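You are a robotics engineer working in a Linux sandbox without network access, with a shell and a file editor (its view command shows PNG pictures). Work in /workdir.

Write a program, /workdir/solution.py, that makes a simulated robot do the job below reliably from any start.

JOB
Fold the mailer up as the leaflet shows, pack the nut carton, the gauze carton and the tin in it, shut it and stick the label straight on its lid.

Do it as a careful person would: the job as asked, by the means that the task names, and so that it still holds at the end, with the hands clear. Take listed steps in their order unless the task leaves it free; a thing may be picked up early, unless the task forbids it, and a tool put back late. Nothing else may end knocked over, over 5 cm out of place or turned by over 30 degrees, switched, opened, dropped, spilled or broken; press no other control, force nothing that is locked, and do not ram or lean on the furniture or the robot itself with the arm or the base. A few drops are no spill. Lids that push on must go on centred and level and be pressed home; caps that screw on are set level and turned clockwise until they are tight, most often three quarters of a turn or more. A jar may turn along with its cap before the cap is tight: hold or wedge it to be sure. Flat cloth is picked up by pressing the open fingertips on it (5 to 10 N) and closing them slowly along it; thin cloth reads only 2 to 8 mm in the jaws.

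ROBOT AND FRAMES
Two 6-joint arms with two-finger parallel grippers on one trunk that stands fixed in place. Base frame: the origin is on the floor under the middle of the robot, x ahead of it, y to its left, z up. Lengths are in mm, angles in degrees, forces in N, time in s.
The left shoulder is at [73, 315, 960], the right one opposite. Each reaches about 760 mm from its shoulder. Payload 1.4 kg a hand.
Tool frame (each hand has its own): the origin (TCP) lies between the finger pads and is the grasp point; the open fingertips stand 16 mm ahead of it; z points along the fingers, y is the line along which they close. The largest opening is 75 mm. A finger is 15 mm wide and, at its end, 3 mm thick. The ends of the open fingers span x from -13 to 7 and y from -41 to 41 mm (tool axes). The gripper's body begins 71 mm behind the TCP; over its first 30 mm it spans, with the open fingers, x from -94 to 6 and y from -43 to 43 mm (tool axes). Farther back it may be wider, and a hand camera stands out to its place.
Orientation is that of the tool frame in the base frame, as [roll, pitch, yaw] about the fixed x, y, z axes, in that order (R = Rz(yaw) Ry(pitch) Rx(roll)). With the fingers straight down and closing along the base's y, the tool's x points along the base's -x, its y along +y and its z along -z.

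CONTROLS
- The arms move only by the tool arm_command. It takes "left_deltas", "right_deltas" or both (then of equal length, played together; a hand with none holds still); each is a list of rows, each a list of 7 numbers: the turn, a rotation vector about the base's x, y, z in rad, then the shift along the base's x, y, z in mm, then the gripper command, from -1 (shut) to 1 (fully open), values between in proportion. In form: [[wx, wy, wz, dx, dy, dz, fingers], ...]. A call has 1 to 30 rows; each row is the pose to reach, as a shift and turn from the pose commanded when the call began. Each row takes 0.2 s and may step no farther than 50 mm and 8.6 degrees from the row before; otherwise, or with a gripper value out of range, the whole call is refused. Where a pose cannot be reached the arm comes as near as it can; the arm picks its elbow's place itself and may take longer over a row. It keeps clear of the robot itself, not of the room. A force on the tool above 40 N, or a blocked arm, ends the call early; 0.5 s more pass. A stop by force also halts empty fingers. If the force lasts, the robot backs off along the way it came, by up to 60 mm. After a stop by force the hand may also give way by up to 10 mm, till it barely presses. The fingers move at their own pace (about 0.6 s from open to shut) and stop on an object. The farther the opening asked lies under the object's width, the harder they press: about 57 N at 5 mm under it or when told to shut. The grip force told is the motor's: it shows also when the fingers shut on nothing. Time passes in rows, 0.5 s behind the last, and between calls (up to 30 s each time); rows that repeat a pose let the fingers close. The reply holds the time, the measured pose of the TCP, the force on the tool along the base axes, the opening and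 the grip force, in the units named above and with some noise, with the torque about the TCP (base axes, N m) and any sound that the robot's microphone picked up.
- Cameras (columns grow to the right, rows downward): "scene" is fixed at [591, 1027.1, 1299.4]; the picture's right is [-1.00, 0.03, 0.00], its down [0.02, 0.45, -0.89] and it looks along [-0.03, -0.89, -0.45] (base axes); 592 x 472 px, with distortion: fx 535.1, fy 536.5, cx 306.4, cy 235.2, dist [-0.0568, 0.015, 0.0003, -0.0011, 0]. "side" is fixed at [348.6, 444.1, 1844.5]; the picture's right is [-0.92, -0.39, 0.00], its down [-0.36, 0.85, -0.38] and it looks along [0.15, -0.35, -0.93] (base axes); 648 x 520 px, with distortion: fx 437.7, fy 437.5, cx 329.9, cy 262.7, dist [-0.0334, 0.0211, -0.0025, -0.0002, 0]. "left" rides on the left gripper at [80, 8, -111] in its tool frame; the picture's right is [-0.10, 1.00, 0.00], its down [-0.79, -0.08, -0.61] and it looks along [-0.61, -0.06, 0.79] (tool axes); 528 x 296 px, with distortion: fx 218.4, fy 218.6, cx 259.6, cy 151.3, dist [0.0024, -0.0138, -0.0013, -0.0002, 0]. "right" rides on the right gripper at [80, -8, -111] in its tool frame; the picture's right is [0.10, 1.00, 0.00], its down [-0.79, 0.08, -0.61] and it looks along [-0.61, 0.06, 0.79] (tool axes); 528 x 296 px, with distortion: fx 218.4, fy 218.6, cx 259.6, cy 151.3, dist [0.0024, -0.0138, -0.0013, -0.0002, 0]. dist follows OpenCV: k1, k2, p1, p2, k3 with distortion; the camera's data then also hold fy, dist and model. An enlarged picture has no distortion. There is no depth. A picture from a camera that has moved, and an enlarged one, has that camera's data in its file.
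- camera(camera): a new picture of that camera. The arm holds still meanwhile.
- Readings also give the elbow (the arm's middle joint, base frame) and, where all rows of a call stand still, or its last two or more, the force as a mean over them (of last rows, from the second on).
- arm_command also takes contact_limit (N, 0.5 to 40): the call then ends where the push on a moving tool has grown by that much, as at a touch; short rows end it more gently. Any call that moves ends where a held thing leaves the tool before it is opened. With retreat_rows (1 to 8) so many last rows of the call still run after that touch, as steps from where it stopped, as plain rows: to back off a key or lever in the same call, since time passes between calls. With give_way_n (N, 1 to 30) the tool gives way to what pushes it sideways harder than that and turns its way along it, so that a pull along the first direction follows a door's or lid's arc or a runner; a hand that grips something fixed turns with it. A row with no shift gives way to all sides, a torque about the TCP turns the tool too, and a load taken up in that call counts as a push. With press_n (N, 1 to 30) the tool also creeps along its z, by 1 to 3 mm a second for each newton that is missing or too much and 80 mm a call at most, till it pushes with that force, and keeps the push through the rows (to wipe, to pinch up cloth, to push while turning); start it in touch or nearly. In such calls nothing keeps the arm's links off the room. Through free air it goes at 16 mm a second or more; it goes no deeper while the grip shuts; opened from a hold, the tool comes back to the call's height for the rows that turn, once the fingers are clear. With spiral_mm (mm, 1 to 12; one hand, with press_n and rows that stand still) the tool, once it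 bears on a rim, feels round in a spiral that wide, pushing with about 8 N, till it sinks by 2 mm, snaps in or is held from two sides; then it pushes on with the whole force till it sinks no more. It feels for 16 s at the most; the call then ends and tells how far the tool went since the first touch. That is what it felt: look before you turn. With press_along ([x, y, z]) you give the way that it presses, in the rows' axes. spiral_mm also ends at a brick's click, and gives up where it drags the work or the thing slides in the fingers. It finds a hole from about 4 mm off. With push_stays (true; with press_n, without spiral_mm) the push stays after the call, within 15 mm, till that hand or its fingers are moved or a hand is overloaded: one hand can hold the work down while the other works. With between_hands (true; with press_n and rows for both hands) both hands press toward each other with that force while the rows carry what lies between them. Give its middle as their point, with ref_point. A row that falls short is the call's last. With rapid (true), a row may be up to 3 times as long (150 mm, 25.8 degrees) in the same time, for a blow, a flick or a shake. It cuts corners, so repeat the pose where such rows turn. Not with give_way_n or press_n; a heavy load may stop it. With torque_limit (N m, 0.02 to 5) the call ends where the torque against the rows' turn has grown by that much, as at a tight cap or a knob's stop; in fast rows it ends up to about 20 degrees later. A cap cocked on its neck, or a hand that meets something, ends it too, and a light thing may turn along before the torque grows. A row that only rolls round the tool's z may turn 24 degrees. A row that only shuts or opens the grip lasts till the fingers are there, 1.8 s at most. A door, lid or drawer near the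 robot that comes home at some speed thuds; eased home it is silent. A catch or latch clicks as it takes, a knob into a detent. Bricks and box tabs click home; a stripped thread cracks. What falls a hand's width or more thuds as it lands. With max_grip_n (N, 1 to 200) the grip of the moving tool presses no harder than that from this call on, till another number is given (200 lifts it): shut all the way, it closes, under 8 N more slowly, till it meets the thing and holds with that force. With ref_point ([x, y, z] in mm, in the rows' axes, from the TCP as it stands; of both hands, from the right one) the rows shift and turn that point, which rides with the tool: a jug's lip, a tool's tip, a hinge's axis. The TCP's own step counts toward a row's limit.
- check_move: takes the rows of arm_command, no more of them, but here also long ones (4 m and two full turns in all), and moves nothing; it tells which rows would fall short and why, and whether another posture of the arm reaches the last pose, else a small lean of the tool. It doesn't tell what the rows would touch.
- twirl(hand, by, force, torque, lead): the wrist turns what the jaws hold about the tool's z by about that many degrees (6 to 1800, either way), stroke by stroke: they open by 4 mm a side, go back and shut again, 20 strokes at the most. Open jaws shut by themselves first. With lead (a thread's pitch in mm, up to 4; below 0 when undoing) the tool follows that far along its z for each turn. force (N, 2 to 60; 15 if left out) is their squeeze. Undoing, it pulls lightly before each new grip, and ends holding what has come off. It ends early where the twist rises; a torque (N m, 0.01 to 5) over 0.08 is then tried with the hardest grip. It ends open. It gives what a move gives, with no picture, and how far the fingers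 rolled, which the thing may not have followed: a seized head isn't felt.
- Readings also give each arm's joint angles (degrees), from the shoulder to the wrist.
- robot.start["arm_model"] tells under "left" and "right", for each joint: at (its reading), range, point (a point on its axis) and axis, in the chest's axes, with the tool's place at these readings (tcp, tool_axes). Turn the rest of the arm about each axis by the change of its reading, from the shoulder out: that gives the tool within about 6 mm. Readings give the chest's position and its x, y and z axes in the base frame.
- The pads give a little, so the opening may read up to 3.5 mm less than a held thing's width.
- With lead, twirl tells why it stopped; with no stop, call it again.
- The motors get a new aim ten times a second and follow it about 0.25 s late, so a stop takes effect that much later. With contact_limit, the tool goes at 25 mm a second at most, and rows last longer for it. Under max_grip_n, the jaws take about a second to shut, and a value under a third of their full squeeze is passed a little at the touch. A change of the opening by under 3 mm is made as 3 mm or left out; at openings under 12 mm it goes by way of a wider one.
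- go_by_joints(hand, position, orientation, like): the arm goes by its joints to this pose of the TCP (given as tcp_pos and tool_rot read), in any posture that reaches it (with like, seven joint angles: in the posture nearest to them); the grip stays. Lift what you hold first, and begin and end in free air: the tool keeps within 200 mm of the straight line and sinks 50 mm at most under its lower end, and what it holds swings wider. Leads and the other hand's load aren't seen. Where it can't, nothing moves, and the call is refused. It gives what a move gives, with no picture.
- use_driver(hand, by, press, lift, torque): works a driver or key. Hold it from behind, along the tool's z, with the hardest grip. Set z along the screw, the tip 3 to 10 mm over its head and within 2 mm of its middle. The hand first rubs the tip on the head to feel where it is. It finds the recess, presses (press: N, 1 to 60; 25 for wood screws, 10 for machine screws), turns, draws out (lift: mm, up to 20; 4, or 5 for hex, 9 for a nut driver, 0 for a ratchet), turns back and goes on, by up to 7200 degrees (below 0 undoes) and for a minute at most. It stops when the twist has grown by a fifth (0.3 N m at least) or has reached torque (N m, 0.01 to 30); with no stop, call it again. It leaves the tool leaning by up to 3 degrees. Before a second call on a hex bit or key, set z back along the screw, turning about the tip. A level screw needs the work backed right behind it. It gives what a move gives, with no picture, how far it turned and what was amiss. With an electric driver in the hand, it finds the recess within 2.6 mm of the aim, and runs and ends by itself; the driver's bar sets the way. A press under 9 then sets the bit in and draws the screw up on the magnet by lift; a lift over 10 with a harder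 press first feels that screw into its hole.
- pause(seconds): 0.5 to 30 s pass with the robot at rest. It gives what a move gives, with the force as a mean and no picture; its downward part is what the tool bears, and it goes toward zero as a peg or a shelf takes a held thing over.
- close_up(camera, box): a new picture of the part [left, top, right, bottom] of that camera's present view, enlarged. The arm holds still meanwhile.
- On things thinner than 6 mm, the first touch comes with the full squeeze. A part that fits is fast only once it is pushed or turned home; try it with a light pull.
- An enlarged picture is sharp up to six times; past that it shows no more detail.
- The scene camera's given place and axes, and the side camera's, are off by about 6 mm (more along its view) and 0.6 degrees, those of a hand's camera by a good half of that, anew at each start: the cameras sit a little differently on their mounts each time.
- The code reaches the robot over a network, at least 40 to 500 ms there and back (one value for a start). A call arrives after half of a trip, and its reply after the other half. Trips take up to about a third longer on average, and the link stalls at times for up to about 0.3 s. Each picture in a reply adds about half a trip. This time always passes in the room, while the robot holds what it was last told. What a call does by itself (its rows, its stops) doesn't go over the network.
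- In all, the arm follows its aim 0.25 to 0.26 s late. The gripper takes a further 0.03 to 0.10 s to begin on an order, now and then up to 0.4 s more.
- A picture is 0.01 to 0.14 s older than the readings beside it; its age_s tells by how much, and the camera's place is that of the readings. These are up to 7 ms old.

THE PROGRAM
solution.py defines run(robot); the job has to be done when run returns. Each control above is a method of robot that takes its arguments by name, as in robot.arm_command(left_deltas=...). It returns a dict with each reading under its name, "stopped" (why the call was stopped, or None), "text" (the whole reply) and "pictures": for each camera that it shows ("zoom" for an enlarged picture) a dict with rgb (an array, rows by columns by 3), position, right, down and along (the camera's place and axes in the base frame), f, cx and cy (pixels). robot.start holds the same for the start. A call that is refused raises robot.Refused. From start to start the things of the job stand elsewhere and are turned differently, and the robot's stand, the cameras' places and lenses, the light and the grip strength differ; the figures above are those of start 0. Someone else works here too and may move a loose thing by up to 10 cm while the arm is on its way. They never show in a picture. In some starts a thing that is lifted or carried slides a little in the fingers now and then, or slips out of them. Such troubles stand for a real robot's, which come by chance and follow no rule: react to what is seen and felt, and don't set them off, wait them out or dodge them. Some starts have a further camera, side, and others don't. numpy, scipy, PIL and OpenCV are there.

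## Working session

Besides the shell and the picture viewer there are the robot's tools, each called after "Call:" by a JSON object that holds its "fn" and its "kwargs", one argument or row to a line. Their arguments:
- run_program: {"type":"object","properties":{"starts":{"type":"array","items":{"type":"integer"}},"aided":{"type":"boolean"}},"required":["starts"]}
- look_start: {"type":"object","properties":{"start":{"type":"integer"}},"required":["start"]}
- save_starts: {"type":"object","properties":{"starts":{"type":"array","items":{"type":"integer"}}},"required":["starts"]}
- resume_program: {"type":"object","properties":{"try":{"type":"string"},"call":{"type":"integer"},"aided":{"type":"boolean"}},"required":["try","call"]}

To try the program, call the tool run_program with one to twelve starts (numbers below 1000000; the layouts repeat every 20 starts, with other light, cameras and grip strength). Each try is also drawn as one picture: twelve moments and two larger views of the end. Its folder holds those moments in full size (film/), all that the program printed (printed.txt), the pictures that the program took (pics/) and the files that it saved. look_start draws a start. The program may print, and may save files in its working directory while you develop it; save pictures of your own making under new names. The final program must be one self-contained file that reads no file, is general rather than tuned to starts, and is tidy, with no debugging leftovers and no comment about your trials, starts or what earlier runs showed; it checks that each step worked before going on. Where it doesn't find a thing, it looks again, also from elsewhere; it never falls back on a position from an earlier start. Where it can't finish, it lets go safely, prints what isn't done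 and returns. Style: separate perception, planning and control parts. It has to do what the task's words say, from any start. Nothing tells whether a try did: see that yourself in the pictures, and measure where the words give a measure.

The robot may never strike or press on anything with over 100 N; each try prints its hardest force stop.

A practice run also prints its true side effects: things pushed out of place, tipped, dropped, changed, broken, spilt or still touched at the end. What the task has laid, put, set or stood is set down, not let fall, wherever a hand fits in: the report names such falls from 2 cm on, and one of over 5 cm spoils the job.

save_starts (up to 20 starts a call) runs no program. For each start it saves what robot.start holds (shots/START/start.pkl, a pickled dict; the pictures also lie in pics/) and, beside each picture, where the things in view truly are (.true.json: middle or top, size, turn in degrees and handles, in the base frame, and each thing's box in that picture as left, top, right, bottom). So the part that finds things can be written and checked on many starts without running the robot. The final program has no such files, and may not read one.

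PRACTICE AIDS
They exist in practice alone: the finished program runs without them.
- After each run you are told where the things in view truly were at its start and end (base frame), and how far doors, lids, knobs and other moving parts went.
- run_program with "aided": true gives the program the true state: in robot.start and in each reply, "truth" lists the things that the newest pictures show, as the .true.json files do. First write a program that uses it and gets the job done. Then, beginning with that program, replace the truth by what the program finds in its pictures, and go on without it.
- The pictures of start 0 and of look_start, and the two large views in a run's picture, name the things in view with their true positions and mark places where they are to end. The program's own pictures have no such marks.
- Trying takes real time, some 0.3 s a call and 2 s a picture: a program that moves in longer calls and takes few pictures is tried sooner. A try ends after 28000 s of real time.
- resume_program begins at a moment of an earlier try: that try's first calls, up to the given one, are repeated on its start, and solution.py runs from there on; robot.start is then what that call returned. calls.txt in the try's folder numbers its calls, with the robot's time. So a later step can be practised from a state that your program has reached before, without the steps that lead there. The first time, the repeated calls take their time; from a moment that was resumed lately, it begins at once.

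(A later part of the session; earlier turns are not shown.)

Call:
{"fn": "resume_program", "kwargs": {
  "try": "021_start1",
  "call": 84,
  "aided": true
}}

```text
start 1: the program ran to its end; ended at 375 s after 105 calls; force stops 0; side effects: parcel back is still touched; picture: runs/027_start1/film.png
truly, at the start (base frame, mm): mailer middle [404.0, -60.0, 741.0], turned -97.0 degrees; nut carton middle [609.0, 330.0, 758.0], turned 74.0 degrees; mailer inside top [408.0, -60.0, 743.0], turned -97.0 degrees; gauze carton middle [537.0, 351.0, 758.0], turned 74.0 degrees; tin middle [462.0, 372.0, 758.0], turned 74.0 degrees; label middle [484.0, -322.0, 815.0], turned -72.0 degrees; mailer right inner wall middle [379.0, -259.0, 741.0], turned to 0.0 degrees (shut 90.0, open 0.0); mailer right wall top middle [384.0, -222.0, 741.0], turned to 0.0 degrees (shut 90.0, open 0.0); label feeder middle [522.0, -309.0, 777.0], turned -72.0 degrees; mailer right outer wall middle [388.0, -183.0, 741.0], turned to -0.0 degrees (shut 90.0, open 0.0); mailer right front ear middle [303.0, -157.0, 741.0], turned to -0.0 degrees (shut 90.0, open 0.0); mailer right back ear middle [478.0, -179.0, 741.0], turned to 0.0 degrees (shut 90.0, open 0.0); order parts board middle [537.0, 351.0, 745.0], turned 74.0 degrees; mailer right lid wing middle [567.0, -184.0, 741.0], turned to 0.0 degrees (shut 90.0, open 0.0); mailer front wall middle [315.0, -49.0, 741.0], turned to 0.0 degrees (shut 90.0, open 0.0)
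truly, at the end (base frame, mm): mailer middle [384.0, 0.0, 746.0], turned -89.0 degrees; nut carton middle [609.0, 330.0, 758.0], turned 74.0 degrees; mailer inside top [389.0, 0.0, 747.0], turned -89.0 degrees; gauze carton middle [537.0, 351.0, 758.0], turned 74.0 degrees; tin middle [462.0, 372.0, 758.0], turned 74.0 degrees; label middle [484.0, -322.0, 815.0], turned -72.0 degrees; mailer back wall middle [474.0, 2.0, 741.0], turned to 5.1 degrees (shut 90.0, open 0.0); mailer front wall middle [296.0, -2.0, 754.0], turned to -1.1 degrees (shut 90.0, open 0.0); mailer left front ear middle [294.0, 107.0, 754.0], turned to -0.0 degrees (shut 90.0, open 0.0); mailer right back ear middle [475.0, -107.0, 742.0], turned to 0.1 degrees (shut 90.0, open 0.0); mailer lid middle [562.0, 3.0, 742.0], turned to 0.2 degrees (shut 90.0, open 0.0); mailer right lid wing middle [563.0, -100.0, 742.0], turned to 0.0 degrees (shut 90.0, open 0.0); mailer left back ear middle [470.0, 110.0, 742.0], turned to 0.0 degrees (shut 90.0, open 0.0); mailer right outer wall middle [387.0, -124.0, 747.0], turned to 1.0 degrees (shut 90.0, open 0.0); mailer left outer wall middle [382.0, 124.0, 747.0], turned to 1.0 degrees (shut 90.0, open 0.0); mailer left lid wing middle [559.0, 107.0, 742.0], turned to 0.0 degrees (shut 90.0, open 0.0)
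truly, parts that move: mailer right inner wall turns from 90 (shut) to 0 (open) degrees: 0 at the start, 0 to 0 on the way, 0 at the end; mailer right wall top turns from 90 (shut) to 0 (open) degrees: 0 at the start, 0 to 0 on the way, 0 at the end; mailer right outer wall turns from 90 (shut) to 0 (open) degrees: -0 at the start, -0 to 3 on the way, 1 at the end; mailer right front ear turns from 90 (shut) to 0 (open) degrees: -0 at the start, -0 to -0 on the way, 0 at the end; mailer right back ear turns from 90 (shut) to 0 (open) degrees: 0 at the start, 0 to 0.1 on the way, 0.1 at the end; mailer right lid wing turns from 90 (shut) to 0 (open) degrees: 0 at the start, 0 to 0 on the way, 0 at the end; mailer front wall turns from 90 (shut) to 0 (open) degrees: 0 at the start, -1.1 to 6.4 on the way, -1.1 at the end; mailer left front ear turns from 90 (shut) to 0 (open) degrees: 0 at the start, 0 to 0 on the way, -0 at the end
plan 1s work z [ 0.   0.2 -1. ] x [-1.   0.1  0. ] hold [ 9. 85.  4.] z [-0.5  0.  -0.9] x [ 0. -1. -0.]
60 t6 s0 w0 N1.5: -0/0.0(0.0) 3/1.2(0.5) | 0.0 [ -46.  -119.5   19.1]
60 t6 s-20 w0 N1.5: 0/1.0(-1.4) | 0.0 [ -44.7 -112.2   14.7]
40 t14 s0 w0 N1.5: 0/1.0(-0.8) 3/1.2(0.1) | -0.0 [ -46.6 -116.    20.8]
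40 t14 s-20 w0 N1.5: -0/1.0(-0.8) | -0.0 [ -49.1 -116.9   15.1]
40 t25 s-20 w0 N1.5: -0/1.0(-1.0) | -0.0 [ -45.8 -114.7   16.8]
0 t3 s-5 w0 N1.5: -0/1.0(-1.3) 3/1.4(-0.5) | -0.0 [ -48.2 -117.1   20.1]
0 t10 s0 w0 N1.5: -0/0.9(-0.9) | -0.0 [ -47.8 -121.4   11.1]
0 t8 s-20 w0 N1.5: -0/1.0(-1.0) | -0.0 [ -47.  -115.2   16.7]
   ! left hand out of reach, : row 9 (row 9: the arm would meet the robot's body; short by 10.0 mm and 1.0 degrees)
   ! left hand out of reach, : row 1 (row 1: the arm would meet the robot's body; short by 12.0 mm and 1.0 degrees)
0 t8 s-10 w-45 N1.5: | -0.0 [ -52.2 -134.3   17.5]
   ! left hand out of reach, : row 12 (row 12: the arm would meet the robot's body; short by 1.0 mm and 6.0 degrees)
   ! left hand out of reach, : row 1 (row 1: the arm would meet the robot's body; short by 11.0 mm and 2.0 degrees)
0 t8 s-10 w45 N1.5: | -0.0 [ -54.6 -135.5   25.1]
   ! left hand out of reach, : row 1 (row 1: the arm would meet the robot's body; short by 14.0 mm and 6.0 degrees)
60 t6 s-10 w0 N3: -0/0.7(-0.4) 4/1.5(-0.4) 6/2.3(-0.3) 7/3.0(-0.1) 9/3.7(-0.3) 11/4.5(0.3) 12/5.2(0.2) 14/5.9(0.5) 15/6.4(0.7) 17/6.4(0.5) 20/6.4(0.7) 23/6.4(0.9) 27/6.4(1.2) OK | 27.0 [ -49.7 -122.5    1.2]
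60 t6 s-10 w0 N5: 3/-1.1(-5.9) 7/-1.0(-5.9) 9/-0.3(-5.7) 11/0.3(-5.6) 12/0.9(-5.4) 14/1.5(-5.3) 16/2.2(-5.2) 18/2.8(-5.0) 19/3.4(-4.9) 21/3.8(-4.4) 23/4.7(-4.0) 26/5.5(-3.7) OK | 26.1 [ -48.9 -118.2   -3.7]
60 t6 s-10 w0 N7: 3/-0.9(-6.3) 8/-0.9(-6.3) 9/-0.7(-6.4) 11/0.1(-6.3) 12/0.7(-6.1) 14/1.5(-5.7) 16/2.2(-5.7) 18/2.8(-5.4) 19/3.5(-5.1) 21/3.9(-4.9) 24/4.9(-4.4) 26/5.8(-3.6) OK | 26.2 [ -48.6 -117.    -3.6]
60 t6 s-10 w0 N9: 3/-0.8(-6.7) 8/-0.7(-6.5) 9/-0.7(-6.1) 11/-0.1(-6.0) 13/0.6(-5.8) 14/1.4(-5.6) 16/2.0(-5.1) 18/2.9(-4.9) 20/3.6(-4.7) 21/4.3(-4.7) 24/5.3(-3.8) 26/6.3(-3.6) OK | 26.1 [ -49.6 -115.9   -3.6]
```

```bash
cd /workdir
sed -i 's/DRAG_PRESS, PRY_GAP = 4.0, 40.0/DRAG_PRESS, PRY_GAP = 4.0, 66.0/; s/turns = fan(facing(0.25 \* ahead - UP, ahead), (-5, 0, 5), range(-40, 41, 8), weights=(8, 2, 0))/turns = fan(facing(0.1 * ahead - UP, ahead), swings=range(-32, 33, 8), weights=(0, 3, 0))/' src/plan.py
cat > /tmp/e.py <<'E'
@guarded
def run(robot):
    w,r=restore(robot,CK);j=DevJob(r);j.table_edge=245
    j.planner.things['feeder']=apply(flat_frame(522,-309,-72),filled(_block(-60,60,-85,60,0,76),12))
    A=62;hand,other='left','right'
    work,hold=j.pair(hand,*prying(w,('tilt','back'),'front',(-35,-123.9),(.08,1),6,A,20,True),[(0,5,85),(.3,25,85),(.6,45,85)],20)
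    j.hold(other,hold);j.travel(hand,work[0]);r.move({hand:work[1:2]},speed=10);r.move({hand:work[2:3]},speed=2)
    for gs in work[3:4],work[4:8],work[8:10],work[10:]:
        r.move({hand:gs,other:[Goal(hold[-1].pose,0,hold[-1].push-0.6*g.push*(1,1,0)) for g in gs]},speed=5);j.trace('pry',hand)
    r.snap()
    P=work[-1].pose;F=w.panels(tilt=A,back=A)['front']
    P=frame(p=(PRY_GAP/2-1.5)*-F[:3,2])@P
    r.move({hand:[Goal(P,4),Goal(P,0)]},speed=4,dwell=3,max_grip_n=40);j.trace('grip',hand);print(r.opening(hand));r.wait(6)
    j.let_go(other,hold);w.expect('tilt',A);w.expect('back',A);j.travel(other,j.lookout(other));r.snap()
    states=[dict(tilt=a,back=max(a,30),front=A-a) for a in np.linspace(A,0,6)]
    for Q,s in list(zip(carrying(w,P,'front',states),states))[1:]:
        r.move({hand:[Goal(Q,0,-3*UP)]},speed=5);j.trace('set',hand)
    r.wait(6);r.snap()
    g=lambda a: apply(w.panels(tilt=0,front=a)['front'],(0,-112,1.5))
    Q=frame(p=g(30)-g(A))@Q
    r.move({hand:[Goal(Q,28)]},speed=3);j.trace('open',hand)
    r.move({hand:[Goal(Q,40),Goal(frame(p=-50*Q[:3,2])@Q,40)]},speed=8);j.trace('out',hand)
    w.expect('tilt',0);w.expect('back',30);w.expect('front',30)
    j.look();r.snap();r.checkpoint('started')
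E
./mk.sh 021 placed < /tmp/e.py && ./fk.sh | tail -5
```

```text
resume 021_start1 call ['84', '154.2'] 154.2
plan 0s work z [ 0.   0.1 -1. ] x [-1.   0.1  0. ] hold [21. 84.  5.] z [-0.3 -0.3 -0.9] x [-1.   0.   0.3]
0.0
calls 23 sim 81.99999999999999 cpu 1.3542349338531494
```

Call:
{"fn": "resume_program", "kwargs": {
  "try": "021_start1",
  "call": 84,
  "aided": true
}}

```text
start 1: the program ran to its end; ended at 215 s after 21 calls; force stops 0; side effects: none; picture: runs/028_start1/film.png
truly, at the start (base frame, mm): mailer middle [404.0, -60.0, 741.0], turned -97.0 degrees; nut carton middle [609.0, 330.0, 758.0], turned 74.0 degrees; mailer inside top [408.0, -60.0, 743.0], turned -97.0 degrees; gauze carton middle [537.0, 351.0, 758.0], turned 74.0 degrees; tin middle [462.0, 372.0, 758.0], turned 74.0 degrees; label middle [484.0, -322.0, 815.0], turned -72.0 degrees; mailer right inner wall middle [379.0, -259.0, 741.0], turned to 0.0 degrees (shut 90.0, open 0.0); mailer right wall top middle [384.0, -222.0, 741.0], turned to 0.0 degrees (shut 90.0, open 0.0); label feeder middle [522.0, -309.0, 777.0], turned -72.0 degrees; mailer right outer wall middle [388.0, -183.0, 741.0], turned to -0.0 degrees (shut 90.0, open 0.0); mailer right front ear middle [303.0, -157.0, 741.0], turned to -0.0 degrees (shut 90.0, open 0.0); mailer right back ear middle [478.0, -179.0, 741.0], turned to 0.0 degrees (shut 90.0, open 0.0); order parts board middle [537.0, 351.0, 745.0], turned 74.0 degrees; mailer right lid wing middle [567.0, -184.0, 741.0], turned to 0.0 degrees (shut 90.0, open 0.0); mailer front wall middle [315.0, -49.0, 741.0], turned to 0.0 degrees (shut 90.0, open 0.0)
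truly, at the end (base frame, mm): mailer middle [383.0, -1.0, 742.0], turned -88.0 degrees; nut carton middle [609.0, 330.0, 758.0], turned 74.0 degrees; mailer inside top [387.0, -1.0, 743.0], turned -88.0 degrees; gauze carton middle [537.0, 351.0, 758.0], turned 74.0 degrees; tin middle [462.0, 372.0, 758.0], turned 74.0 degrees; label middle [484.0, -322.0, 815.0], turned -72.0 degrees; mailer front wall middle [294.0, -3.0, 742.0], turned to -0.4 degrees (shut 90.0, open 0.0); mailer left front ear middle [292.0, 106.0, 742.0], turned to -0.1 degrees (shut 90.0, open 0.0); mailer right front ear middle [298.0, -112.0, 742.0], turned to -0.1 degrees (shut 90.0, open 0.0); mailer left outer wall middle [380.0, 123.0, 742.0], turned to 0.0 degrees (shut 90.0, open 0.0); mailer right outer wall middle [386.0, -125.0, 742.0], turned to 0.0 degrees (shut 90.0, open 0.0); mailer right wall top middle [387.0, -164.0, 742.0], turned to 0.0 degrees (shut 90.0, open 0.0); mailer left wall top middle [379.0, 162.0, 742.0], turned to 0.0 degrees (shut 90.0, open 0.0); mailer back wall middle [473.0, 1.0, 742.0], turned to 0.2 degrees (shut 90.0, open 0.0); mailer right inner wall middle [388.0, -202.0, 742.0], turned to -0.0 degrees (shut 90.0, open 0.0); mailer left back ear middle [468.0, 110.0, 742.0], turned to 0.0 degrees (shut 90.0, open 0.0)
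truly, parts that move: mailer right inner wall turns from 90 (shut) to 0 (open) degrees: 0 at the start, 0 to 0 on the way, -0 at the end; mailer right wall top turns from 90 (shut) to 0 (open) degrees: 0 at the start, 0 to 0 on the way, 0 at the end; mailer right outer wall turns from 90 (shut) to 0 (open) degrees: -0 at the start, -0 to -0 on the way, 0 at the end; mailer right front ear turns from 90 (shut) to 0 (open) degrees: -0 at the start, -0.1 to -0 on the way, -0.1 at the end; mailer right back ear turns from 90 (shut) to 0 (open) degrees: 0 at the start, 0 to 0 on the way, 0 at the end; mailer right lid wing turns from 90 (shut) to 0 (open) degrees: 0 at the start, 0 to 0 on the way, 0 at the end; mailer front wall turns from 90 (shut) to 0 (open) degrees: 0 at the start, -0.4 to 0 on the way, -0.4 at the end; mailer left front ear turns from 90 (shut) to 0 (open) degrees: 0 at the start, -0.1 to 0 on the way, -0.1 at the end
plan 0s work z [ 0.   0.1 -1. ] x [-1.   0.1  0. ] hold [21. 84.  5.] z [-0.3 -0.3 -0.9] x [-1.   0.   0.3]
pry l[-32.6 -123.3 0. ] e[-2.5 -1.7 -1.3] F[-3. -10. 3.] M[-2. -5. 2.] 1 0
pry l[-26.5 -82.7 88.4] e[-8.5 -19.4 -0.7] F[-0. -0. -3.] M[-2. -5. 2.] 1 0
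pry l[-29.7 -54.7 124.7] e[-5. -3.5 0.4] F[-1. -1. -2.] M[-2. -5. 2.] 1 0
   ! left hand out of reach, : row 3 (row 3: the arm would meet the other arm; short by 12.0 mm and 2.0 degrees)
pry l[-33.1 -47.7 127.9] e[0. 0. 0.] F[-2. -1. -1.] M[-2. -5. 2.] 1 0
grip l[-28.9 -11. 150.7] e[-3.1 -10.1 -11.2] F[3. 2. 0.] M[-2. -5. 2.] 1 0
0.0
   ! left hand out of reach, : row 1 (row 1: the arm would meet the other arm; short by 10.0 mm and 2.0 degrees)
set l[-32.4 -13.5 147.4] e[0. 0. 0.] F[-0. 1. 0.] M[-2. -5. 2.] 1 0
   ! left hand out of reach, : row 9 (row 9: the arm would meet the other arm; short by 4.0 mm and 0.0 degrees)
set l[-34.6 -50.2 116.3] e[0. 0. 0.] F[3. 2. 1.] M[-2. -5. 2.] 1 0
   ! left hand out of reach, : row 1 (row 1: the arm would meet the other arm; short by 16.0 mm and 1.0 degrees)
set l[-34.3 -50.6 116. ] e[0. 0. 0.] F[2. 3. -0.] M[-2. -5. 2.] 1 0
   ! left hand out of reach, : row 1 (row 1: the arm would meet the other arm; short by 16.0 mm and 1.0 degrees)
set l[-34.3 -50.7 116. ] e[0. 0. 0.] F[3. 2. 0.] M[-2. -5. 2.] 1 0
   ! left hand out of reach, : row 1 (row 1: the arm would meet the other arm; short by 16.0 mm and 1.0 degrees)
EXC AssertionError('too many warnings') [('run', 1379), ('move', 1092), ('_send', 1074), ('after_call', 1270)]
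```

```bash
cd /workdir && cp /tmp/e.py /tmp/e_start.py; cat > /tmp/e.py <<'E'
@guarded
def run(robot):
    w,r=restore(robot,CK);j=DevJob(r);j.table_edge=245
    hand,other='left','right';G=w.ground;Gi=inverse(G)
    work,hold=j.pair(hand,*prying(w,('tilt','back'),'front',(-50,-123.9),(.08,1),7,40,20),[(0,10,85)],20)
    j.hold(other,hold);j.travel(hand,work[0]);ahead=G[:3,1]
    for gap,t,sw,N in [(66,6,0,6),(66,6,-10,6)]:
        R=aim(np.tan(np.radians(t))*ahead-UP,-G[:3,0])@rot((0,1,0),sw)
        pad=vec(foremost(R,-UP)[0],np.sign(-R[:,1]@ahead)*gap/2,16)
        def P(a,back=0,up=0):
            F=w.panels(tilt=a,back=a)['front'];return placed(R,apply(F,(-50,-123.9-back,up)),pad),F[:3,1]
        r.move({hand:[Goal(P(0,12,25)[0],gap),Goal(P(0,9,8)[0])]},speed=10);r.move({hand:[Goal(P(0,7,-1)[0]),Goal(P(0,3,0)[0],gap,-2*UP),Goal(P(0)[0],gap,N*ahead-2*UP)]},speed=2)
        out=f'{gap} t{t} s{sw} N{N}:'
        for a in (0,5,9,11,13,15,17,20):
            if a: Q,way=P(a);r.move({hand:[Goal(Q,gap,N*way)]},speed=3)
            B,Fa=r.fresh['back'],r.fresh['front'];p=apply(inverse(w.panels(tilt=B,back=B,front=Fa)['front'])@r.tool(hand),pad)
            T=r.tool(hand);v=r.picture(hand,[apply(T,pad+d) for d in ((0,-22,-12),(0,22,12))]);r.keep(v,tag=f'{B}')
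            if p[2]>7: break
            out+=f' {B:.0f}/{Fa:.1f}({p[2]:.1f})'
        print(out,'|',B,p)
        if p[2]<7: break
        r.move({hand:[Goal(P(a,6,10)[0]),Goal(P(0,12,40)[0])]},speed=10)
E
./mk.sh 021 placed < /tmp/e.py
```

```text
resume 021_start1 call ['84', '154.2'] 154.2
```

Call:
{"fn": "resume_program", "kwargs": {
  "try": "021_start1",
  "call": 84,
  "aided": true
}}

```text
start 1: the program ran to its end; ended at 184 s after 20 calls; force stops 0; side effects: parcel front is still touched; parcel back is still touched; picture: runs/029_start1/film.png
truly, at the start (base frame, mm): mailer middle [404.0, -60.0, 741.0], turned -97.0 degrees; nut carton middle [609.0, 330.0, 758.0], turned 74.0 degrees; mailer inside top [408.0, -60.0, 743.0], turned -97.0 degrees; gauze carton middle [537.0, 351.0, 758.0], turned 74.0 degrees; tin middle [462.0, 372.0, 758.0], turned 74.0 degrees; label middle [484.0, -322.0, 815.0], turned -72.0 degrees; mailer right inner wall middle [379.0, -259.0, 741.0], turned to 0.0 degrees (shut 90.0, open 0.0); mailer right wall top middle [384.0, -222.0, 741.0], turned to 0.0 degrees (shut 90.0, open 0.0); label feeder middle [522.0, -309.0, 777.0], turned -72.0 degrees; mailer right outer wall middle [388.0, -183.0, 741.0], turned to -0.0 degrees (shut 90.0, open 0.0); mailer right front ear middle [303.0, -157.0, 741.0], turned to -0.0 degrees (shut 90.0, open 0.0); mailer right back ear middle [478.0, -179.0, 741.0], turned to 0.0 degrees (shut 90.0, open 0.0); order parts board middle [537.0, 351.0, 745.0], turned 74.0 degrees; mailer right lid wing middle [567.0, -184.0, 741.0], turned to 0.0 degrees (shut 90.0, open 0.0); mailer front wall middle [315.0, -49.0, 741.0], turned to 0.0 degrees (shut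 90.0, open 0.0)
truly, at the end (base frame, mm): mailer middle [384.0, -1.0, 751.0], turned -88.0 degrees; nut carton middle [609.0, 330.0, 758.0], turned 74.0 degrees; mailer inside top [388.0, -1.0, 752.0], turned -88.0 degrees; gauze carton middle [537.0, 351.0, 758.0], turned 74.0 degrees; tin middle [462.0, 372.0, 758.0], turned 74.0 degrees; label middle [484.0, -322.0, 815.0], turned -72.0 degrees; mailer back wall middle [473.0, 1.0, 741.0], turned to 10.6 degrees (shut 90.0, open 0.0); mailer front wall middle [297.0, -3.0, 771.0], turned to 4.9 degrees (shut 90.0, open 0.0); mailer left front ear middle [295.0, 106.0, 770.0], turned to 0.0 degrees (shut 90.0, open 0.0); mailer lid middle [561.0, 4.0, 741.0], turned to 0.0 degrees (shut 90.0, open 0.0); mailer right back ear middle [474.0, -107.0, 742.0], turned to 0.0 degrees (shut 90.0, open 0.0); mailer left back ear middle [468.0, 110.0, 742.0], turned to 0.0 degrees (shut 90.0, open 0.0); mailer left outer wall middle [381.0, 123.0, 753.0], turned to 1.8 degrees (shut 90.0, open 0.0); mailer right lid wing middle [563.0, -99.0, 742.0], turned to 0.0 degrees (shut 90.0, open 0.0); mailer right outer wall middle [388.0, -125.0, 753.0], turned to 1.9 degrees (shut 90.0, open 0.0); mailer left lid wing middle [557.0, 107.0, 742.0], turned to 0.0 degrees (shut 90.0, open 0.0)
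truly, parts that move: mailer right inner wall turns from 90 (shut) to 0 (open) degrees: 0 at the start, 0 to 0 on the way, 0 at the end; mailer right wall top turns from 90 (shut) to 0 (open) degrees: 0 at the start, 0 to 0 on the way, 0 at the end; mailer right outer wall turns from 90 (shut) to 0 (open) degrees: -0 at the start, -0 to 1.9 on the way, 1.9 at the end; mailer right front ear turns from 90 (shut) to 0 (open) degrees: -0 at the start, -0 to -0 on the way, 0 at the end; mailer right back ear turns from 90 (shut) to 0 (open) degrees: 0 at the start, 0 to 0 on the way, 0 at the end; mailer right lid wing turns from 90 (shut) to 0 (open) degrees: 0 at the start, 0 to 0 on the way, 0 at the end; mailer front wall turns from 90 (shut) to 0 (open) degrees: 0 at the start, 0 to 4.9 on the way, 4.9 at the end; mailer left front ear turns from 90 (shut) to 0 (open) degrees: 0 at the start, 0 to 0 on the way, 0 at the end
plan 0s work z [ 0.   0.1 -1. ] x [-1.   0.1  0. ] hold [ 6. 84.  5.] z [-0.3 -0.3 -0.9] x [-1.   0.   0.3]
   ! left hand out of reach, : row 3 (row 3: the arm would meet the other arm; short by 3.0 mm and 1.0 degrees)
   ! left hand out of reach, : row 1 (row 1: the arm would meet the other arm; short by 21.0 mm and 3.0 degrees)
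   ! left hand out of reach, : row 1 (row 1: the arm would meet the other arm; short by 19.0 mm and 2.0 degrees)
66 t6 s0 N6: -0/-0.0(0.1) 4/1.5(0.4) 7/3.2(0.3) 8/3.9(0.6) 10/4.5(0.8) 11/4.9(0.8) 11/4.9(0.8) 11/4.9(0.8) | 10.6 [ -50.5 -121.9    0.8]
```

View /workdir/runs/029_start1/mont0.jpg

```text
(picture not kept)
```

```bash
cd /workdir && cat > /tmp/e.py <<'E'
import re
@guarded
def run(robot):
    w,r=restore(robot,CK);j=DevJob(r);rng=np.random.default_rng(1);data=[]
    def rnd(h,ymid):
        while 1:
            R=rot_of(rng.normal(0,.42,3))@aim(-UP+(.25,-.2*SIDE[h],0),(-1,0,0))@rot(UP,rng.uniform(-150,150))
            P=placed(R,vec(rng.uniform(260,540),ymid+rng.uniform(-70,70),rng.uniform(790,880)));q=joints_for(h,P)
            if q is not None and j.planner.joint_room(h,q)>5 and j.planner.clearance(h,q,0,np.zeros((0,3)),np.zeros((0,3)))>5: return P
    hand,other='left','right'
    for k in range(24):
        if k==12: j.travel(other,j.lookout(other));hand,other=other,hand
        if k%12==0: j.travel(hand,Goal(placed(aim(-UP+(.2,0,0),(-1,0,0)),vec(350,330*SIDE[hand],870)),0))
        try: j.travel(other,Goal(rnd(other,-30*SIDE[hand]),0))
        except Failed: continue
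        for i in range(25):
            A=r.aimed[hand];P=rnd(hand,30*SIDE[hand])
            t=robot.check_move(**{hand+'_deltas':[np.r_[rotvec_of(P[:3,:3]@A[:3,:3].T),P[:3,3]-A[:3,3],-1].tolist()]})['text']
            data.append((hand,A,P,r.aimed[other],r.joints(other),t))
        pickle.dump(data,open('cm.pkl','wb'))
    print(t)
E
./mk.sh 021 placed < /tmp/e.py
```

```text
resume 021_start1 call ['84', '154.2'] 154.2
```

Call:
{"fn": "resume_program", "kwargs": {
  "try": "021_start1",
  "call": 84,
  "aided": true
}}

```text
start 1: the program ran to its end; ended at 389 s after 633 calls; force stops 0; side effects: none; picture: runs/030_start1/film.png
truly, at the start (base frame, mm): mailer middle [404.0, -60.0, 741.0], turned -97.0 degrees; nut carton middle [609.0, 330.0, 758.0], turned 74.0 degrees; mailer inside top [408.0, -60.0, 743.0], turned -97.0 degrees; gauze carton middle [537.0, 351.0, 758.0], turned 74.0 degrees; tin middle [462.0, 372.0, 758.0], turned 74.0 degrees; label middle [484.0, -322.0, 815.0], turned -72.0 degrees; mailer right inner wall middle [379.0, -259.0, 741.0], turned to 0.0 degrees (shut 90.0, open 0.0); mailer right wall top middle [384.0, -222.0, 741.0], turned to 0.0 degrees (shut 90.0, open 0.0); label feeder middle [522.0, -309.0, 777.0], turned -72.0 degrees; mailer right outer wall middle [388.0, -183.0, 741.0], turned to -0.0 degrees (shut 90.0, open 0.0); mailer right front ear middle [303.0, -157.0, 741.0], turned to -0.0 degrees (shut 90.0, open 0.0); mailer right back ear middle [478.0, -179.0, 741.0], turned to 0.0 degrees (shut 90.0, open 0.0); order parts board middle [537.0, 351.0, 745.0], turned 74.0 degrees; mailer right lid wing middle [567.0, -184.0, 741.0], turned to 0.0 degrees (shut 90.0, open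 0.0); mailer front wall middle [315.0, -49.0, 741.0], turned to 0.0 degrees (shut 90.0, open 0.0)
truly, at the end (base frame, mm): mailer middle [383.0, -1.0, 742.0], turned -88.0 degrees; nut carton middle [609.0, 330.0, 758.0], turned 74.0 degrees; mailer inside top [387.0, -1.0, 743.0], turned -88.0 degrees; gauze carton middle [537.0, 351.0, 758.0], turned 74.0 degrees; tin middle [462.0, 372.0, 758.0], turned 74.0 degrees; label middle [484.0, -322.0, 815.0], turned -72.0 degrees; mailer left back ear middle [468.0, 110.0, 742.0], turned to 0.0 degrees (shut 90.0, open 0.0); mailer left outer wall middle [380.0, 123.0, 741.0], turned to -0.0 degrees (shut 90.0, open 0.0); mailer left lid wing middle [557.0, 107.0, 742.0], turned to 0.0 degrees (shut 90.0, open 0.0); mailer back wall middle [473.0, 1.0, 742.0], turned to -0.0 degrees (shut 90.0, open 0.0); mailer left wall top middle [379.0, 162.0, 742.0], turned to 0.1 degrees (shut 90.0, open 0.0); mailer left inner wall middle [378.0, 200.0, 742.0], turned to 0.0 degrees (shut 90.0, open 0.0); mailer lid middle [561.0, 4.0, 741.0], turned to -0.0 degrees (shut 90.0, open 0.0); mailer right inner wall middle [389.0, -202.0, 742.0], turned to 0.0 degrees (shut 90.0, open 0.0); mailer left front ear middle [292.0, 105.0, 742.0], turned to 0.0 degrees (shut 90.0, open 0.0); label feeder middle [522.0, -309.0, 777.0], turned -72.0 degrees
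truly, parts that move: mailer right inner wall turns from 90 (shut) to 0 (open) degrees: 0 at the start, 0 to 0 on the way, 0 at the end; mailer right wall top turns from 90 (shut) to 0 (open) degrees: 0 at the start, 0 to 0 on the way, 0 at the end; mailer right outer wall turns from 90 (shut) to 0 (open) degrees: -0 at the start, -0 to -0 on the way, -0 at the end; mailer right front ear turns from 90 (shut) to 0 (open) degrees: -0 at the start, -0 to -0 on the way, 0 at the end; mailer right back ear turns from 90 (shut) to 0 (open) degrees: 0 at the start, 0 to 0 on the way, 0 at the end; mailer right lid wing turns from 90 (shut) to 0 (open) degrees: 0 at the start, 0 to 0 on the way, 0 at the end; mailer front wall turns from 90 (shut) to 0 (open) degrees: 0 at the start, 0 to 0 on the way, 0 at the end; mailer left front ear turns from 90 (shut) to 0 (open) degrees: 0 at the start, 0 to 0 on the way, 0 at the end
every row is in reach
```

```bash
cd /workdir && cat > /tmp/a.py <<'E'
from lib import *
import re,collections
D=pickle.load(open('runs/030_start1/cm.pkl','rb'))
print(collections.Counter(re.sub(r'[\d.]+','#',d[-1])[:150] for d in D).most_common(4))
from scipy.spatial import cKDTree
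HS={h:[filled(s,6) for s in hand_solids(h,0)] for h in HANDS};AS=[(k,filled(s,9)) for k,s in ARM_SOLIDS]
def parts(h,q):
    fr=link_frames(h,q);H=[apply(fr[6],s) for s in HS[h]]
    return [np.vstack(H[:8]),np.vstack(H[8:10]),H[10],np.vstack(H[11:])]+[apply(fr[k],s) for k,s in AS]
names='fing body motor cam upper fore wrist'.split();res=collections.defaultdict(list);B=[]
for hand,A,P,O,qo,t in D:
    m=re.search(r'other arm; short by ([\d.]+) mm',t)
    if not m: continue
    s=1-float(m[1])/apart(A,P)[0];q=joints_for(hand,blend(A,P,s));o=OTHER[hand];qo=joints_for(o,O);B.append((hand,q,qo))
    a,b=parts(hand,q),parts(o,qo)
    M=np.array([[cKDTree(x).query(y,distance_upper_bound=90)[0].min() for y in b] for x in a]);i,k=np.unravel_index(M.argmin(),M.shape)
    res[tuple(sorted((names[i],names[k])))].append(int(min(M.min(),99)))
for k,v in res.items(): print(k,sorted(v))
pickle.dump(B,open('/tmp/B.pkl','wb'))
E
time python3 - < /tmp/a.py
```

```text
[('every row is in reach', 424), ('left hand would fall short: row # (row #: the arm would meet the other arm; short by # mm and # degrees; no clear posture reaches the last pose from h', 85), ('right hand would fall short: row # (row #: the arm would meet the other arm; short by # mm and # degrees; no clear posture reaches the last pose from ', 75), ('left hand would fall short: row # (row #: the arm would meet the other arm; short by # mm and # degrees; another posture of the arm reaches the last p', 13)]
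('cam', 'wrist') [0, 0, 1, 1, 1, 1, 1, 1, 1, 2, 2, 2, 2, 3, 3, 4]
('body', 'wrist') [0, 0, 1, 1, 1, 1, 1, 1, 1, 1, 1, 2, 2, 2, 3]
('fing', 'motor') [0, 0, 1, 1, 1, 1]
('wrist', 'wrist') [0, 0, 1, 1, 1, 1, 1, 1, 1, 1, 1, 1, 1, 1, 1, 1, 1, 2, 2, 2, 2, 2, 2, 2, 2, 2, 2, 2, 2, 2, 3, 3, 3, 3, 3, 3, 3, 3, 4, 4, 4, 4, 4, 4, 6]
('body', 'motor') [0, 0, 0, 0, 0, 0, 1, 1, 1, 1, 1, 1, 1, 1, 2]
('motor', 'wrist') [0, 0, 0, 0, 1, 1, 1, 1, 1, 2, 2, 2, 2, 2, 2, 3, 3, 4, 4]
('fore', 'wrist') [0, 1, 2, 2, 2, 2, 2, 3, 3, 3, 4, 4, 4, 4]
('fing', 'wrist') [1, 1, 1]
('cam', 'fore') [2]
('body', 'body') [0, 0, 0, 0, 0, 0, 0, 0, 0, 1, 1, 1, 1, 1, 1, 1, 2]
('cam', 'motor') [0, 0, 1, 1, 1, 1, 1, 1]
('body', 'fing') [0, 0, 0, 0, 0, 1, 1, 1]
('cam', 'fing') [0, 1, 1, 3]
('body', 'cam') [0, 1]
('fing', 'fing') [0]
('motor', 'motor') [1]
real	0m3.557s
user	0m3.471s
sys	0m0.139s
```

```bash
cd /workdir && python3 - <<'E'
s=open('/tmp/a.py').read();s=s[:s.index('for hand,A,P,O,qo,t in D')].replace('print(coll','(coll')+'''
free=collections.defaultdict(list)
for hand,A,P,O,qo,t in D:
    hit='other arm' in t;o=OTHER[hand];b=[cKDTree(x) for x in parts(o,joints_for(o,O))];best=(99,)
    for s in np.linspace(1,.3,12):
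        q=joints_for(hand,blend(A,P,s))
        if q is None: continue
        a=parts(hand,q);M=np.array([[y.query(x,distance_upper_bound=70)[0].min() for y in b] for x in a]);i,k=np.unravel_index(M.argmin(),M.shape)
        if M.min()<best[0]: best=(int(M.min()),tuple(sorted((names[i],names[k]))))
        if M.min()>69 and not hit or M.min()<4: break
    if hit and best[0]>=4: res[best[-1]].append(best[0])
    if not hit and best[0]<30: free[best[1]].append(best[0])
for k in set(res)|set(free): print(k,'hit',sorted(res[k]),'free',sorted(free[k]))
def load(f):
    o=[];f=open(f,'rb')
    while 1:
        try:o.append(pickle.load(f))
        except EOFError: return o
for run in ('023','024','026','028','029'):
    L=[l for l in load(f'runs/{run}_start1/log.pkl') if len(l)==2][-1]
    M=np.array([[cKDTree(x).query(y,distance_upper_bound=90)[0].min() for y in parts('right',L['right'][1])] for x in parts('left',L['left'][1])]);i,k=np.unravel_index(M.argmin(),M.shape);print(run,M.min(),names[i],names[k])
'''
exec(s)
E
```

```text
('cam', 'motor') hit [] free [0, 1, 1, 1, 2, 13, 16, 17, 23]
('body', 'motor') hit [] free [0, 0, 1, 1, 1, 1, 2, 3, 3, 12, 28]
('cam', 'wrist') hit [] free [0, 1, 1, 1, 1, 2, 2, 2, 2, 3, 3, 4, 7, 7, 7, 8, 11, 12, 13, 18, 18, 24, 25, 26, 27]
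('cam', 'cam') hit [] free [0, 10, 17, 23]
('body', 'cam') hit [] free [0, 0, 0, 0, 0, 0, 0, 0, 0, 0, 0, 1, 1, 1, 1, 1, 2, 2, 2, 6, 8, 10, 12, 12, 17, 19, 21, 21, 25, 26, 26, 27]
('body', 'wrist') hit [] free [1, 4, 5, 5, 8]
('fing', 'fing') hit [] free [0, 0, 0, 0, 1, 4, 6]
('fing', 'motor') hit [] free [0]
('upper', 'wrist') hit [] free [2, 24]
('fing', 'wrist') hit [] free [2, 2]
('body', 'body') hit [] free [0, 0, 0, 0, 0, 0, 1, 1, 4, 5, 7, 8, 10, 11, 16, 20, 22, 22, 25, 25]
('motor', 'wrist') hit [] free [0, 1, 15, 20, 21, 26, 29]
('fore', 'wrist') hit [] free [0, 0, 1, 2, 2, 2, 2, 2, 3, 4, 8, 8, 10, 12, 13, 21, 21, 24, 24]
('wrist', 'wrist') hit [] free [1, 2, 2, 3, 3, 4, 7, 8, 13, 25, 26]
('cam', 'fing') hit [] free [0, 1, 1, 1, 1, 2, 4, 7, 20, 25]
('body', 'fing') hit [] free [0, 0, 0, 0, 0, 0, 1, 1, 1, 1, 1, 1, 1, 1, 1, 1, 3, 10, 16]
023 26.82542197341926 wrist fore
024 14.885610188390372 wrist fore
026 4.283621561513186 wrist fore
028 26.503851626730025 wrist fore
029 31.234100324914728 wrist fore
```

```bash
cd /workdir && cat >> src/dev.py <<'E'
def load(f):
    o=[];f=open(f,'rb')
    while 1:
        try:o.append(pickle.load(f))
        except EOFError: return o
E
./mk.sh </dev/null; python3 - <<'E'
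s=open('/tmp/a.py').read();s=s[:s.index('for hand,A,P,O,qo,t in D')].replace('print(coll','(coll')+'''
for run in ('023','024','026','028','029'):
  LL=load(f'runs/{run}_start1/log.pkl');print(run,[len(l) for l in LL][-12:])
  for L in [l for l in LL if len(l)==2][-2:]:
   o=''
   for a,b in ((1,0),(0,0),(0,1)):
    M=np.array([[cKDTree(x).query(y,distance_upper_bound=90)[0].min() for y in parts('right',L['right'][b])] for x in parts('left',L['left'][a])]);i,k=np.unravel_index(M.argmin(),M.shape);o+=f' {M.min():.0f} {names[i]} {names[k]}'
   print(o,L['left'][1],L['right'][0])
'''
exec(s)
E
```

```text
023 [2, 2, 2, 2, 2, 2, 2, 1, 0, 0, 0, 1]
 38 wrist upper 37 wrist upper 36 wrist upper [ 57.8  22.9 102.6  38.9 110.  -33.7] [ 22.3  68.2  60.4  57.4  58.9 109.7]
 33 wrist upper 37 wrist upper 33 wrist fore [ 55.8  25.7  99.3  41.2 110.4 -36.3] [ 22.2  69.3  58.3  59.2  58.9 109.6]
024 [2, 2, 2, 1, 1, 1, 1, 1, 1, 1, 1, 1]
 19 wrist upper 21 wrist upper 17 wrist upper [ 53.6  44.1  97.8  36.5  91.6 -31.5] [ 23.   71.1  49.9  68.6  69.4 109.2]
 20 wrist upper 21 wrist upper 17 wrist fore [ 54.5  39.8  97.3  38.3  91.7 -30.4] [ 23.   71.2  49.7  68.7  69.4 109.2]
026 [2, 2, 2, 2, 2, 2, 2, 2, 1, 1, 1, 1]
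 6 wrist fore 10 wrist cam 4 wrist fore [ 56.6  49.7  84.8  57.3 107.6 -24.4] [24.1 63.8 64.1 41.2 64.4 26.5]
 5 wrist fore 8 wrist cam 2 wrist fore [ 56.5  48.6  84.4  58.7 107.5 -24.5] [24.1 63.8 64.2 41.1 64.4 26.5]
028 [2, 2, 2, 1, 1, 1, 1, 1, 1, 1, 1, 1]
 37 wrist fore 35 wrist fore 34 wrist fore [ 52.8  22.2  98.6  41.1 108.3 -39. ] [ 22.2  70.3  50.9  68.7  70.6 107.7]
 26 wrist fore 36 wrist fore 35 wrist fore [ 50.2  25.9  95.1  39.9 110.6 -42.7] [ 22.2  70.3  50.9  68.8  70.7 107.7]
029 [2, 2, 2, 2, 2, 2, 2, 2, 2, 2, 1, 1]
 43 wrist fore 49 wrist upper 45 wrist upper [ 51.1  30.7 104.4  34.9  97.7 -33.1] [ 23.6  71.8  48.5  69.1  69.5 110. ]
 42 wrist fore 48 wrist upper 44 wrist upper [ 51.   30.2 103.8  36.1  97.6 -34.4] [ 23.6  71.8  48.5  69.1  69.5 110. ]
```

```bash
cd /workdir && cat > /tmp/e.py <<'E'
import re
@guarded
def run(robot):
    w,r=restore(robot,CK);j=DevJob(r);rng=np.random.default_rng(1);data=[]
    hand,other='left','right'
    work,hold=j.pair(hand,*prying(w,('tilt','back'),'front',(-50,-123.9),(.08,1),7,40,20),[(0,10,85)],20)
    j.hold(other,hold);j.travel(hand,Goal(frame(p=(0,40,30))@work[0].pose,60))
    C=link_frames(hand,[51,30.2,103.8,36.1,97.6,-34.4])[6]
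    for k in range(2):
        A=r.aimed[hand];out=[]
        for d in ((0,0,1),(0,-1,0),(1,0,0),(0,-1,1),(1,-1,0),(-1,-1,0)):
            rows=[np.r_[rotvec_of(C[:3,:3]@A[:3,:3].T),C[:3,3]+s*unit(d)-A[:3,3],1].tolist() for s in range(0,100,5)]
            t=robot.check_move(left_deltas=rows)['text'];print(d,t[26:130])
        if k==0: j.let_go(other,hold)
E
./mk.sh 021 placed < /tmp/e.py
```

```text
resume 021_start1 call ['84', '154.2'] 154.2
```

Call:
{"fn": "resume_program", "kwargs": {
  "try": "021_start1",
  "call": 84
}}

```text
start 1: the program ran to its end; ended at 173 s after 16 calls; force stops 0; side effects: none; picture: runs/031_start1/film.png
truly, at the start (base frame, mm): mailer middle [404.0, -60.0, 741.0], turned -97.0 degrees; nut carton middle [609.0, 330.0, 758.0], turned 74.0 degrees; mailer inside top [408.0, -60.0, 743.0], turned -97.0 degrees; gauze carton middle [537.0, 351.0, 758.0], turned 74.0 degrees; tin middle [462.0, 372.0, 758.0], turned 74.0 degrees; label middle [484.0, -322.0, 815.0], turned -72.0 degrees; mailer right inner wall middle [379.0, -259.0, 741.0], turned to 0.0 degrees (shut 90.0, open 0.0); mailer right wall top middle [384.0, -222.0, 741.0], turned to 0.0 degrees (shut 90.0, open 0.0); label feeder middle [522.0, -309.0, 777.0], turned -72.0 degrees; mailer right outer wall middle [388.0, -183.0, 741.0], turned to -0.0 degrees (shut 90.0, open 0.0); mailer right front ear middle [303.0, -157.0, 741.0], turned to -0.0 degrees (shut 90.0, open 0.0); mailer right back ear middle [478.0, -179.0, 741.0], turned to 0.0 degrees (shut 90.0, open 0.0); order parts board middle [537.0, 351.0, 745.0], turned 74.0 degrees; mailer right lid wing middle [567.0, -184.0, 741.0], turned to 0.0 degrees (shut 90.0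, open 0.0); mailer front wall middle [315.0, -49.0, 741.0], turned to 0.0 degrees (shut 90.0, open 0.0)
truly, at the end (base frame, mm): mailer middle [383.0, -1.0, 742.0], turned -88.0 degrees; nut carton middle [609.0, 330.0, 758.0], turned 74.0 degrees; mailer inside top [387.0, -1.0, 743.0], turned -88.0 degrees; gauze carton middle [537.0, 351.0, 758.0], turned 74.0 degrees; tin middle [462.0, 372.0, 758.0], turned 74.0 degrees; label middle [484.0, -322.0, 815.0], turned -72.0 degrees; mailer back wall middle [473.0, 2.0, 741.0], turned to -0.0 degrees (shut 90.0, open 0.0); mailer left front ear middle [292.0, 106.0, 742.0], turned to 0.0 degrees (shut 90.0, open 0.0); mailer lid middle [561.0, 4.0, 742.0], turned to 0.0 degrees (shut 90.0, open 0.0); mailer right back ear middle [474.0, -107.0, 742.0], turned to 0.0 degrees (shut 90.0, open 0.0); mailer front wall middle [294.0, -3.0, 742.0], turned to 0.0 degrees (shut 90.0, open 0.0); mailer right lid wing middle [563.0, -99.0, 742.0], turned to 0.0 degrees (shut 90.0, open 0.0); mailer left outer wall middle [380.0, 123.0, 742.0], turned to 0.0 degrees (shut 90.0, open 0.0); mailer left back ear middle [468.0, 111.0, 742.0], turned to 0.0 degrees (shut 90.0, open 0.0); mailer right outer wall middle [387.0, -125.0, 742.0], turned to 0.0 degrees (shut 90.0, open 0.0); mailer left wall top middle [379.0, 162.0, 742.0], turned to 0.1 degrees (shut 90.0, open 0.0)
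truly, parts that move: mailer right inner wall turns from 90 (shut) to 0 (open) degrees: 0 at the start, 0 to 0 on the way, 0 at the end; mailer right wall top turns from 90 (shut) to 0 (open) degrees: 0 at the start, 0 to 0 on the way, 0 at the end; mailer right outer wall turns from 90 (shut) to 0 (open) degrees: -0 at the start, -0 to -0 on the way, 0 at the end; mailer right front ear turns from 90 (shut) to 0 (open) degrees: -0 at the start, -0 to -0 on the way, 0 at the end; mailer right back ear turns from 90 (shut) to 0 (open) degrees: 0 at the start, 0 to 0 on the way, 0 at the end; mailer right lid wing turns from 90 (shut) to 0 (open) degrees: 0 at the start, 0 to 0 on the way, 0 at the end; mailer front wall turns from 90 (shut) to 0 (open) degrees: 0 at the start, 0 to 0 on the way, 0 at the end; mailer left front ear turns from 90 (shut) to 0 (open) degrees: 0 at the start, 0 to 0 on the way, 0 at the end
plan 0s work z [ 0.   0.1 -1. ] x [-1.   0.1  0. ] hold [ 6. 84.  5.] z [-0.3 -0.3 -0.9] x [-1.   0.   0.3]
(0, 0, 1) : row 2, 3, 4, 5, 6, 7, 8, 9, 10, 11, 12, 13, 14, 15, 16, 17, 18, 19, 20 (row 2: the arm would meet the 
(0, -1, 0) : row 2, 3, 4, 5, 6, 7, 8, 9, 10, 11, 12, 13, 14, 15, 16, 17, 18, 19, 20 (row 2: the arm would meet the 
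(1, 0, 0) : row 2, 3, 4, 5, 6, 7 (row 2: the arm would meet the other arm; short by 5.0 mm and 0.0 degrees; anothe
(0, -1, 1) : row 2, 3, 4, 5, 6, 7, 8, 9, 10, 11, 12, 13, 14, 15, 16, 17, 18, 19, 20 (row 2: the arm would meet the 
(1, -1, 0) : row 2, 3, 4, 5, 6, 7, 8, 9, 10, 11, 12, 13, 14, 15, 16, 17, 18, 19, 20 (row 2: the arm would meet the 
(-1, -1, 0) : row 2, 3, 4, 5, 6, 7, 8, 9, 10, 11, 12, 13, 14, 15, 16, 17, 18, 19, 20 (row 2: the arm would meet the 
(0, 0, 1) 
(0, -1, 0) : row 18, 19, 20 (row 18: the arm would meet the other arm; short by 7.0 mm and 0.0 degrees; no clear po
(1, 0, 0) 
(0, -1, 1) : row 10, 11, 12, 13, 14, 15, 16, 17, 18, 19, 20 (row 10: the arm would meet the other arm; short by 3.0
(1, -1, 0) 
(-1, -1, 0)
```

```bash
cd /workdir && python3 - <<'E'
s=open('/tmp/a.py').read();s=s[:s.index('for hand,A,P,O,qo,t in D')].replace('print(coll','(coll')+'''
def show(tag,ql,qr):
    fr=link_frames('right',qr);P=np.vstack(parts('left',ql));d=np.linalg.norm(P-fr[2][:3,3],axis=1);fl=link_frames('left',ql)
    print(tag,d.min().round(),'elbow in link3',apply(inverse(fl[3]),fr[2][:3,3]),'wrist in upper',apply(inverse(fr[1]),fl[4][:3,3]),'in fore',apply(inverse(fr[2]),fl[4][:3,3]))
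for run in ('023','024','026','028','029'):
  L=[l for l in load(f'runs/{run}_start1/log.pkl') if len(l)==2][-1];show(run,L['left'][1],L['right'][1])
LL=load('runs/031_start1/log.pkl');C=link_frames('left',[51,30.2,103.8,36.1,97.6,-34.4])[6]
for k,d in ((-2,(2,0,0)),(-2,(32,0,0)),(-1,(0,-80,0)),(-1,(0,-30,30))): show(d,joints_for('left',frame(p=d)@C),LL[k]['right'][1])
'''
exec(s)
E
```

```text
023 68.0 elbow in link3 [126.1 -66.1 156.4] wrist in upper [ -5.7 174.2 298.2] in fore [ 11.1 174.2  32.8]
024 61.0 elbow in link3 [ 26.  -75.4 145.2] wrist in upper [ 66.6 153.6 296.5] in fore [ 72.7 153.6 -14.5]
026 36.0 elbow in link3 [-52.3 -63.4  96.1] wrist in upper [112.6 128.3 273.1] in fore [107.5 128.3 -34.6]
028 99.0 elbow in link3 [ 144.9 -121.6  126.6] wrist in upper [ -6.2 172.6 341.4] in fore [ 41.7 172.6  65.5]
029 92.0 elbow in link3 [  82.9 -107.6  155.9] wrist in upper [ 29.  177.7 323.6] in fore [ 59.8 177.7  28.6]
(2, 0, 0) 92.0 elbow in link3 [  82.4 -109.4  154.3] wrist in upper [ 29.5 176.7 325.1] in fore [ 61.1 176.7  29.4]
(32, 0, 0) 109.0 elbow in link3 [  78.7 -140.1  127.8] wrist in upper [ 34.4 164.5 352.1] in fore [ 81.7 164.5  47.5]
(0, -80, 0) 30.0 elbow in link3 [ 27.8 -60.  115.5] wrist in upper [ 73.3 116.2 278.5] in fore [ 59.3 116.2 -45.5]
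(0, -30, 30) 77.0 elbow in link3 [ 64.5 -96.6 146.6] wrist in upper [ 51.7 162.6 306.4] in fore [ 66.  162.6 -10.8]
```

```bash
cd /workdir
cat > /tmp/e.py <<'E'
@guarded
def run(robot):
    w,r=restore(robot,CK);j=DevJob(r);j.table_edge=245
    hand,other='left','right';G=w.ground;Gi=inverse(G)
    hold=holding(w,other,[(0,0,0)],20,[{}])[1](aim(G[:3,:3]@(-.5,0,-.87),-G[:3,1]),(10,85))
    j.hold(other,hold);ahead=G[:3,1];first=True
    for gap,t,sw,N,sp in [(66,6,0,6,5),(66,6,-10,6,5),(66,6,0,3,5),(66,6,-10,3,5),(66,6,0,6,1.5),(66,6,-10,6,1.5),(66,6,0,3,1.5),(66,6,-10,3,1.5),(66,6,-20,9,3),(66,14,-20,6,3),(66,14,-10,6,3),(0,3,-10,6,3),(0,10,-10,6,3)]:
        R=aim(np.tan(np.radians(t))*ahead-UP,-G[:3,0])@rot((0,1,0),sw)
        pad=vec(foremost(R,-UP)[0],np.sign(-R[:,1]@ahead)*gap/2,16) if gap else foremost(R,ahead-UP)
        def P(a,back=0,up=0):
            F=w.panels(tilt=a,back=a)['front'];return placed(R,apply(F,(-50,-123.9-back,up)),pad),F[:3,1]
        if first: j.travel(hand,Goal(P(0,12,25)[0],gap));first=False
        r.move({hand:[Goal(P(0,12,25)[0],gap),Goal(P(0,9,8)[0])]},speed=10);r.move({hand:[Goal(P(0,7,-1)[0]),Goal(P(0,3,0)[0],gap,-2*UP),Goal(P(0)[0],gap,N*ahead-2*UP)]},speed=2)
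        out=f'{gap} t{t} s{sw} N{N} v{sp}:'
        for a in (0,18):
            if a: r.move({hand:[Goal(P(b)[0],gap,N*P(b)[1]) for b in (4,10,a)]},speed=sp,dwell=0)
            B,Fa=r.fresh['back'],r.fresh['front'];p=apply(inverse(w.panels(tilt=B,back=B,front=Fa)['front'])@r.tool(hand),pad)
            out+=f' {B:.1f}/{Fa:.1f}({p[2]:.1f})'
        print(out)
        if p[2]<7: r.move({hand:[Goal(P(0)[0],gap,N*ahead-UP)]},speed=8,dwell=15);r.move({hand:[Goal(P(0,10,3)[0])]},speed=5)
        else: r.move({hand:[Goal(P(a,6,10)[0])]},speed=10)
E
./mk.sh 021 placed < /tmp/e.py
```

```text
resume 021_start1 call ['84', '154.2'] 154.2
```

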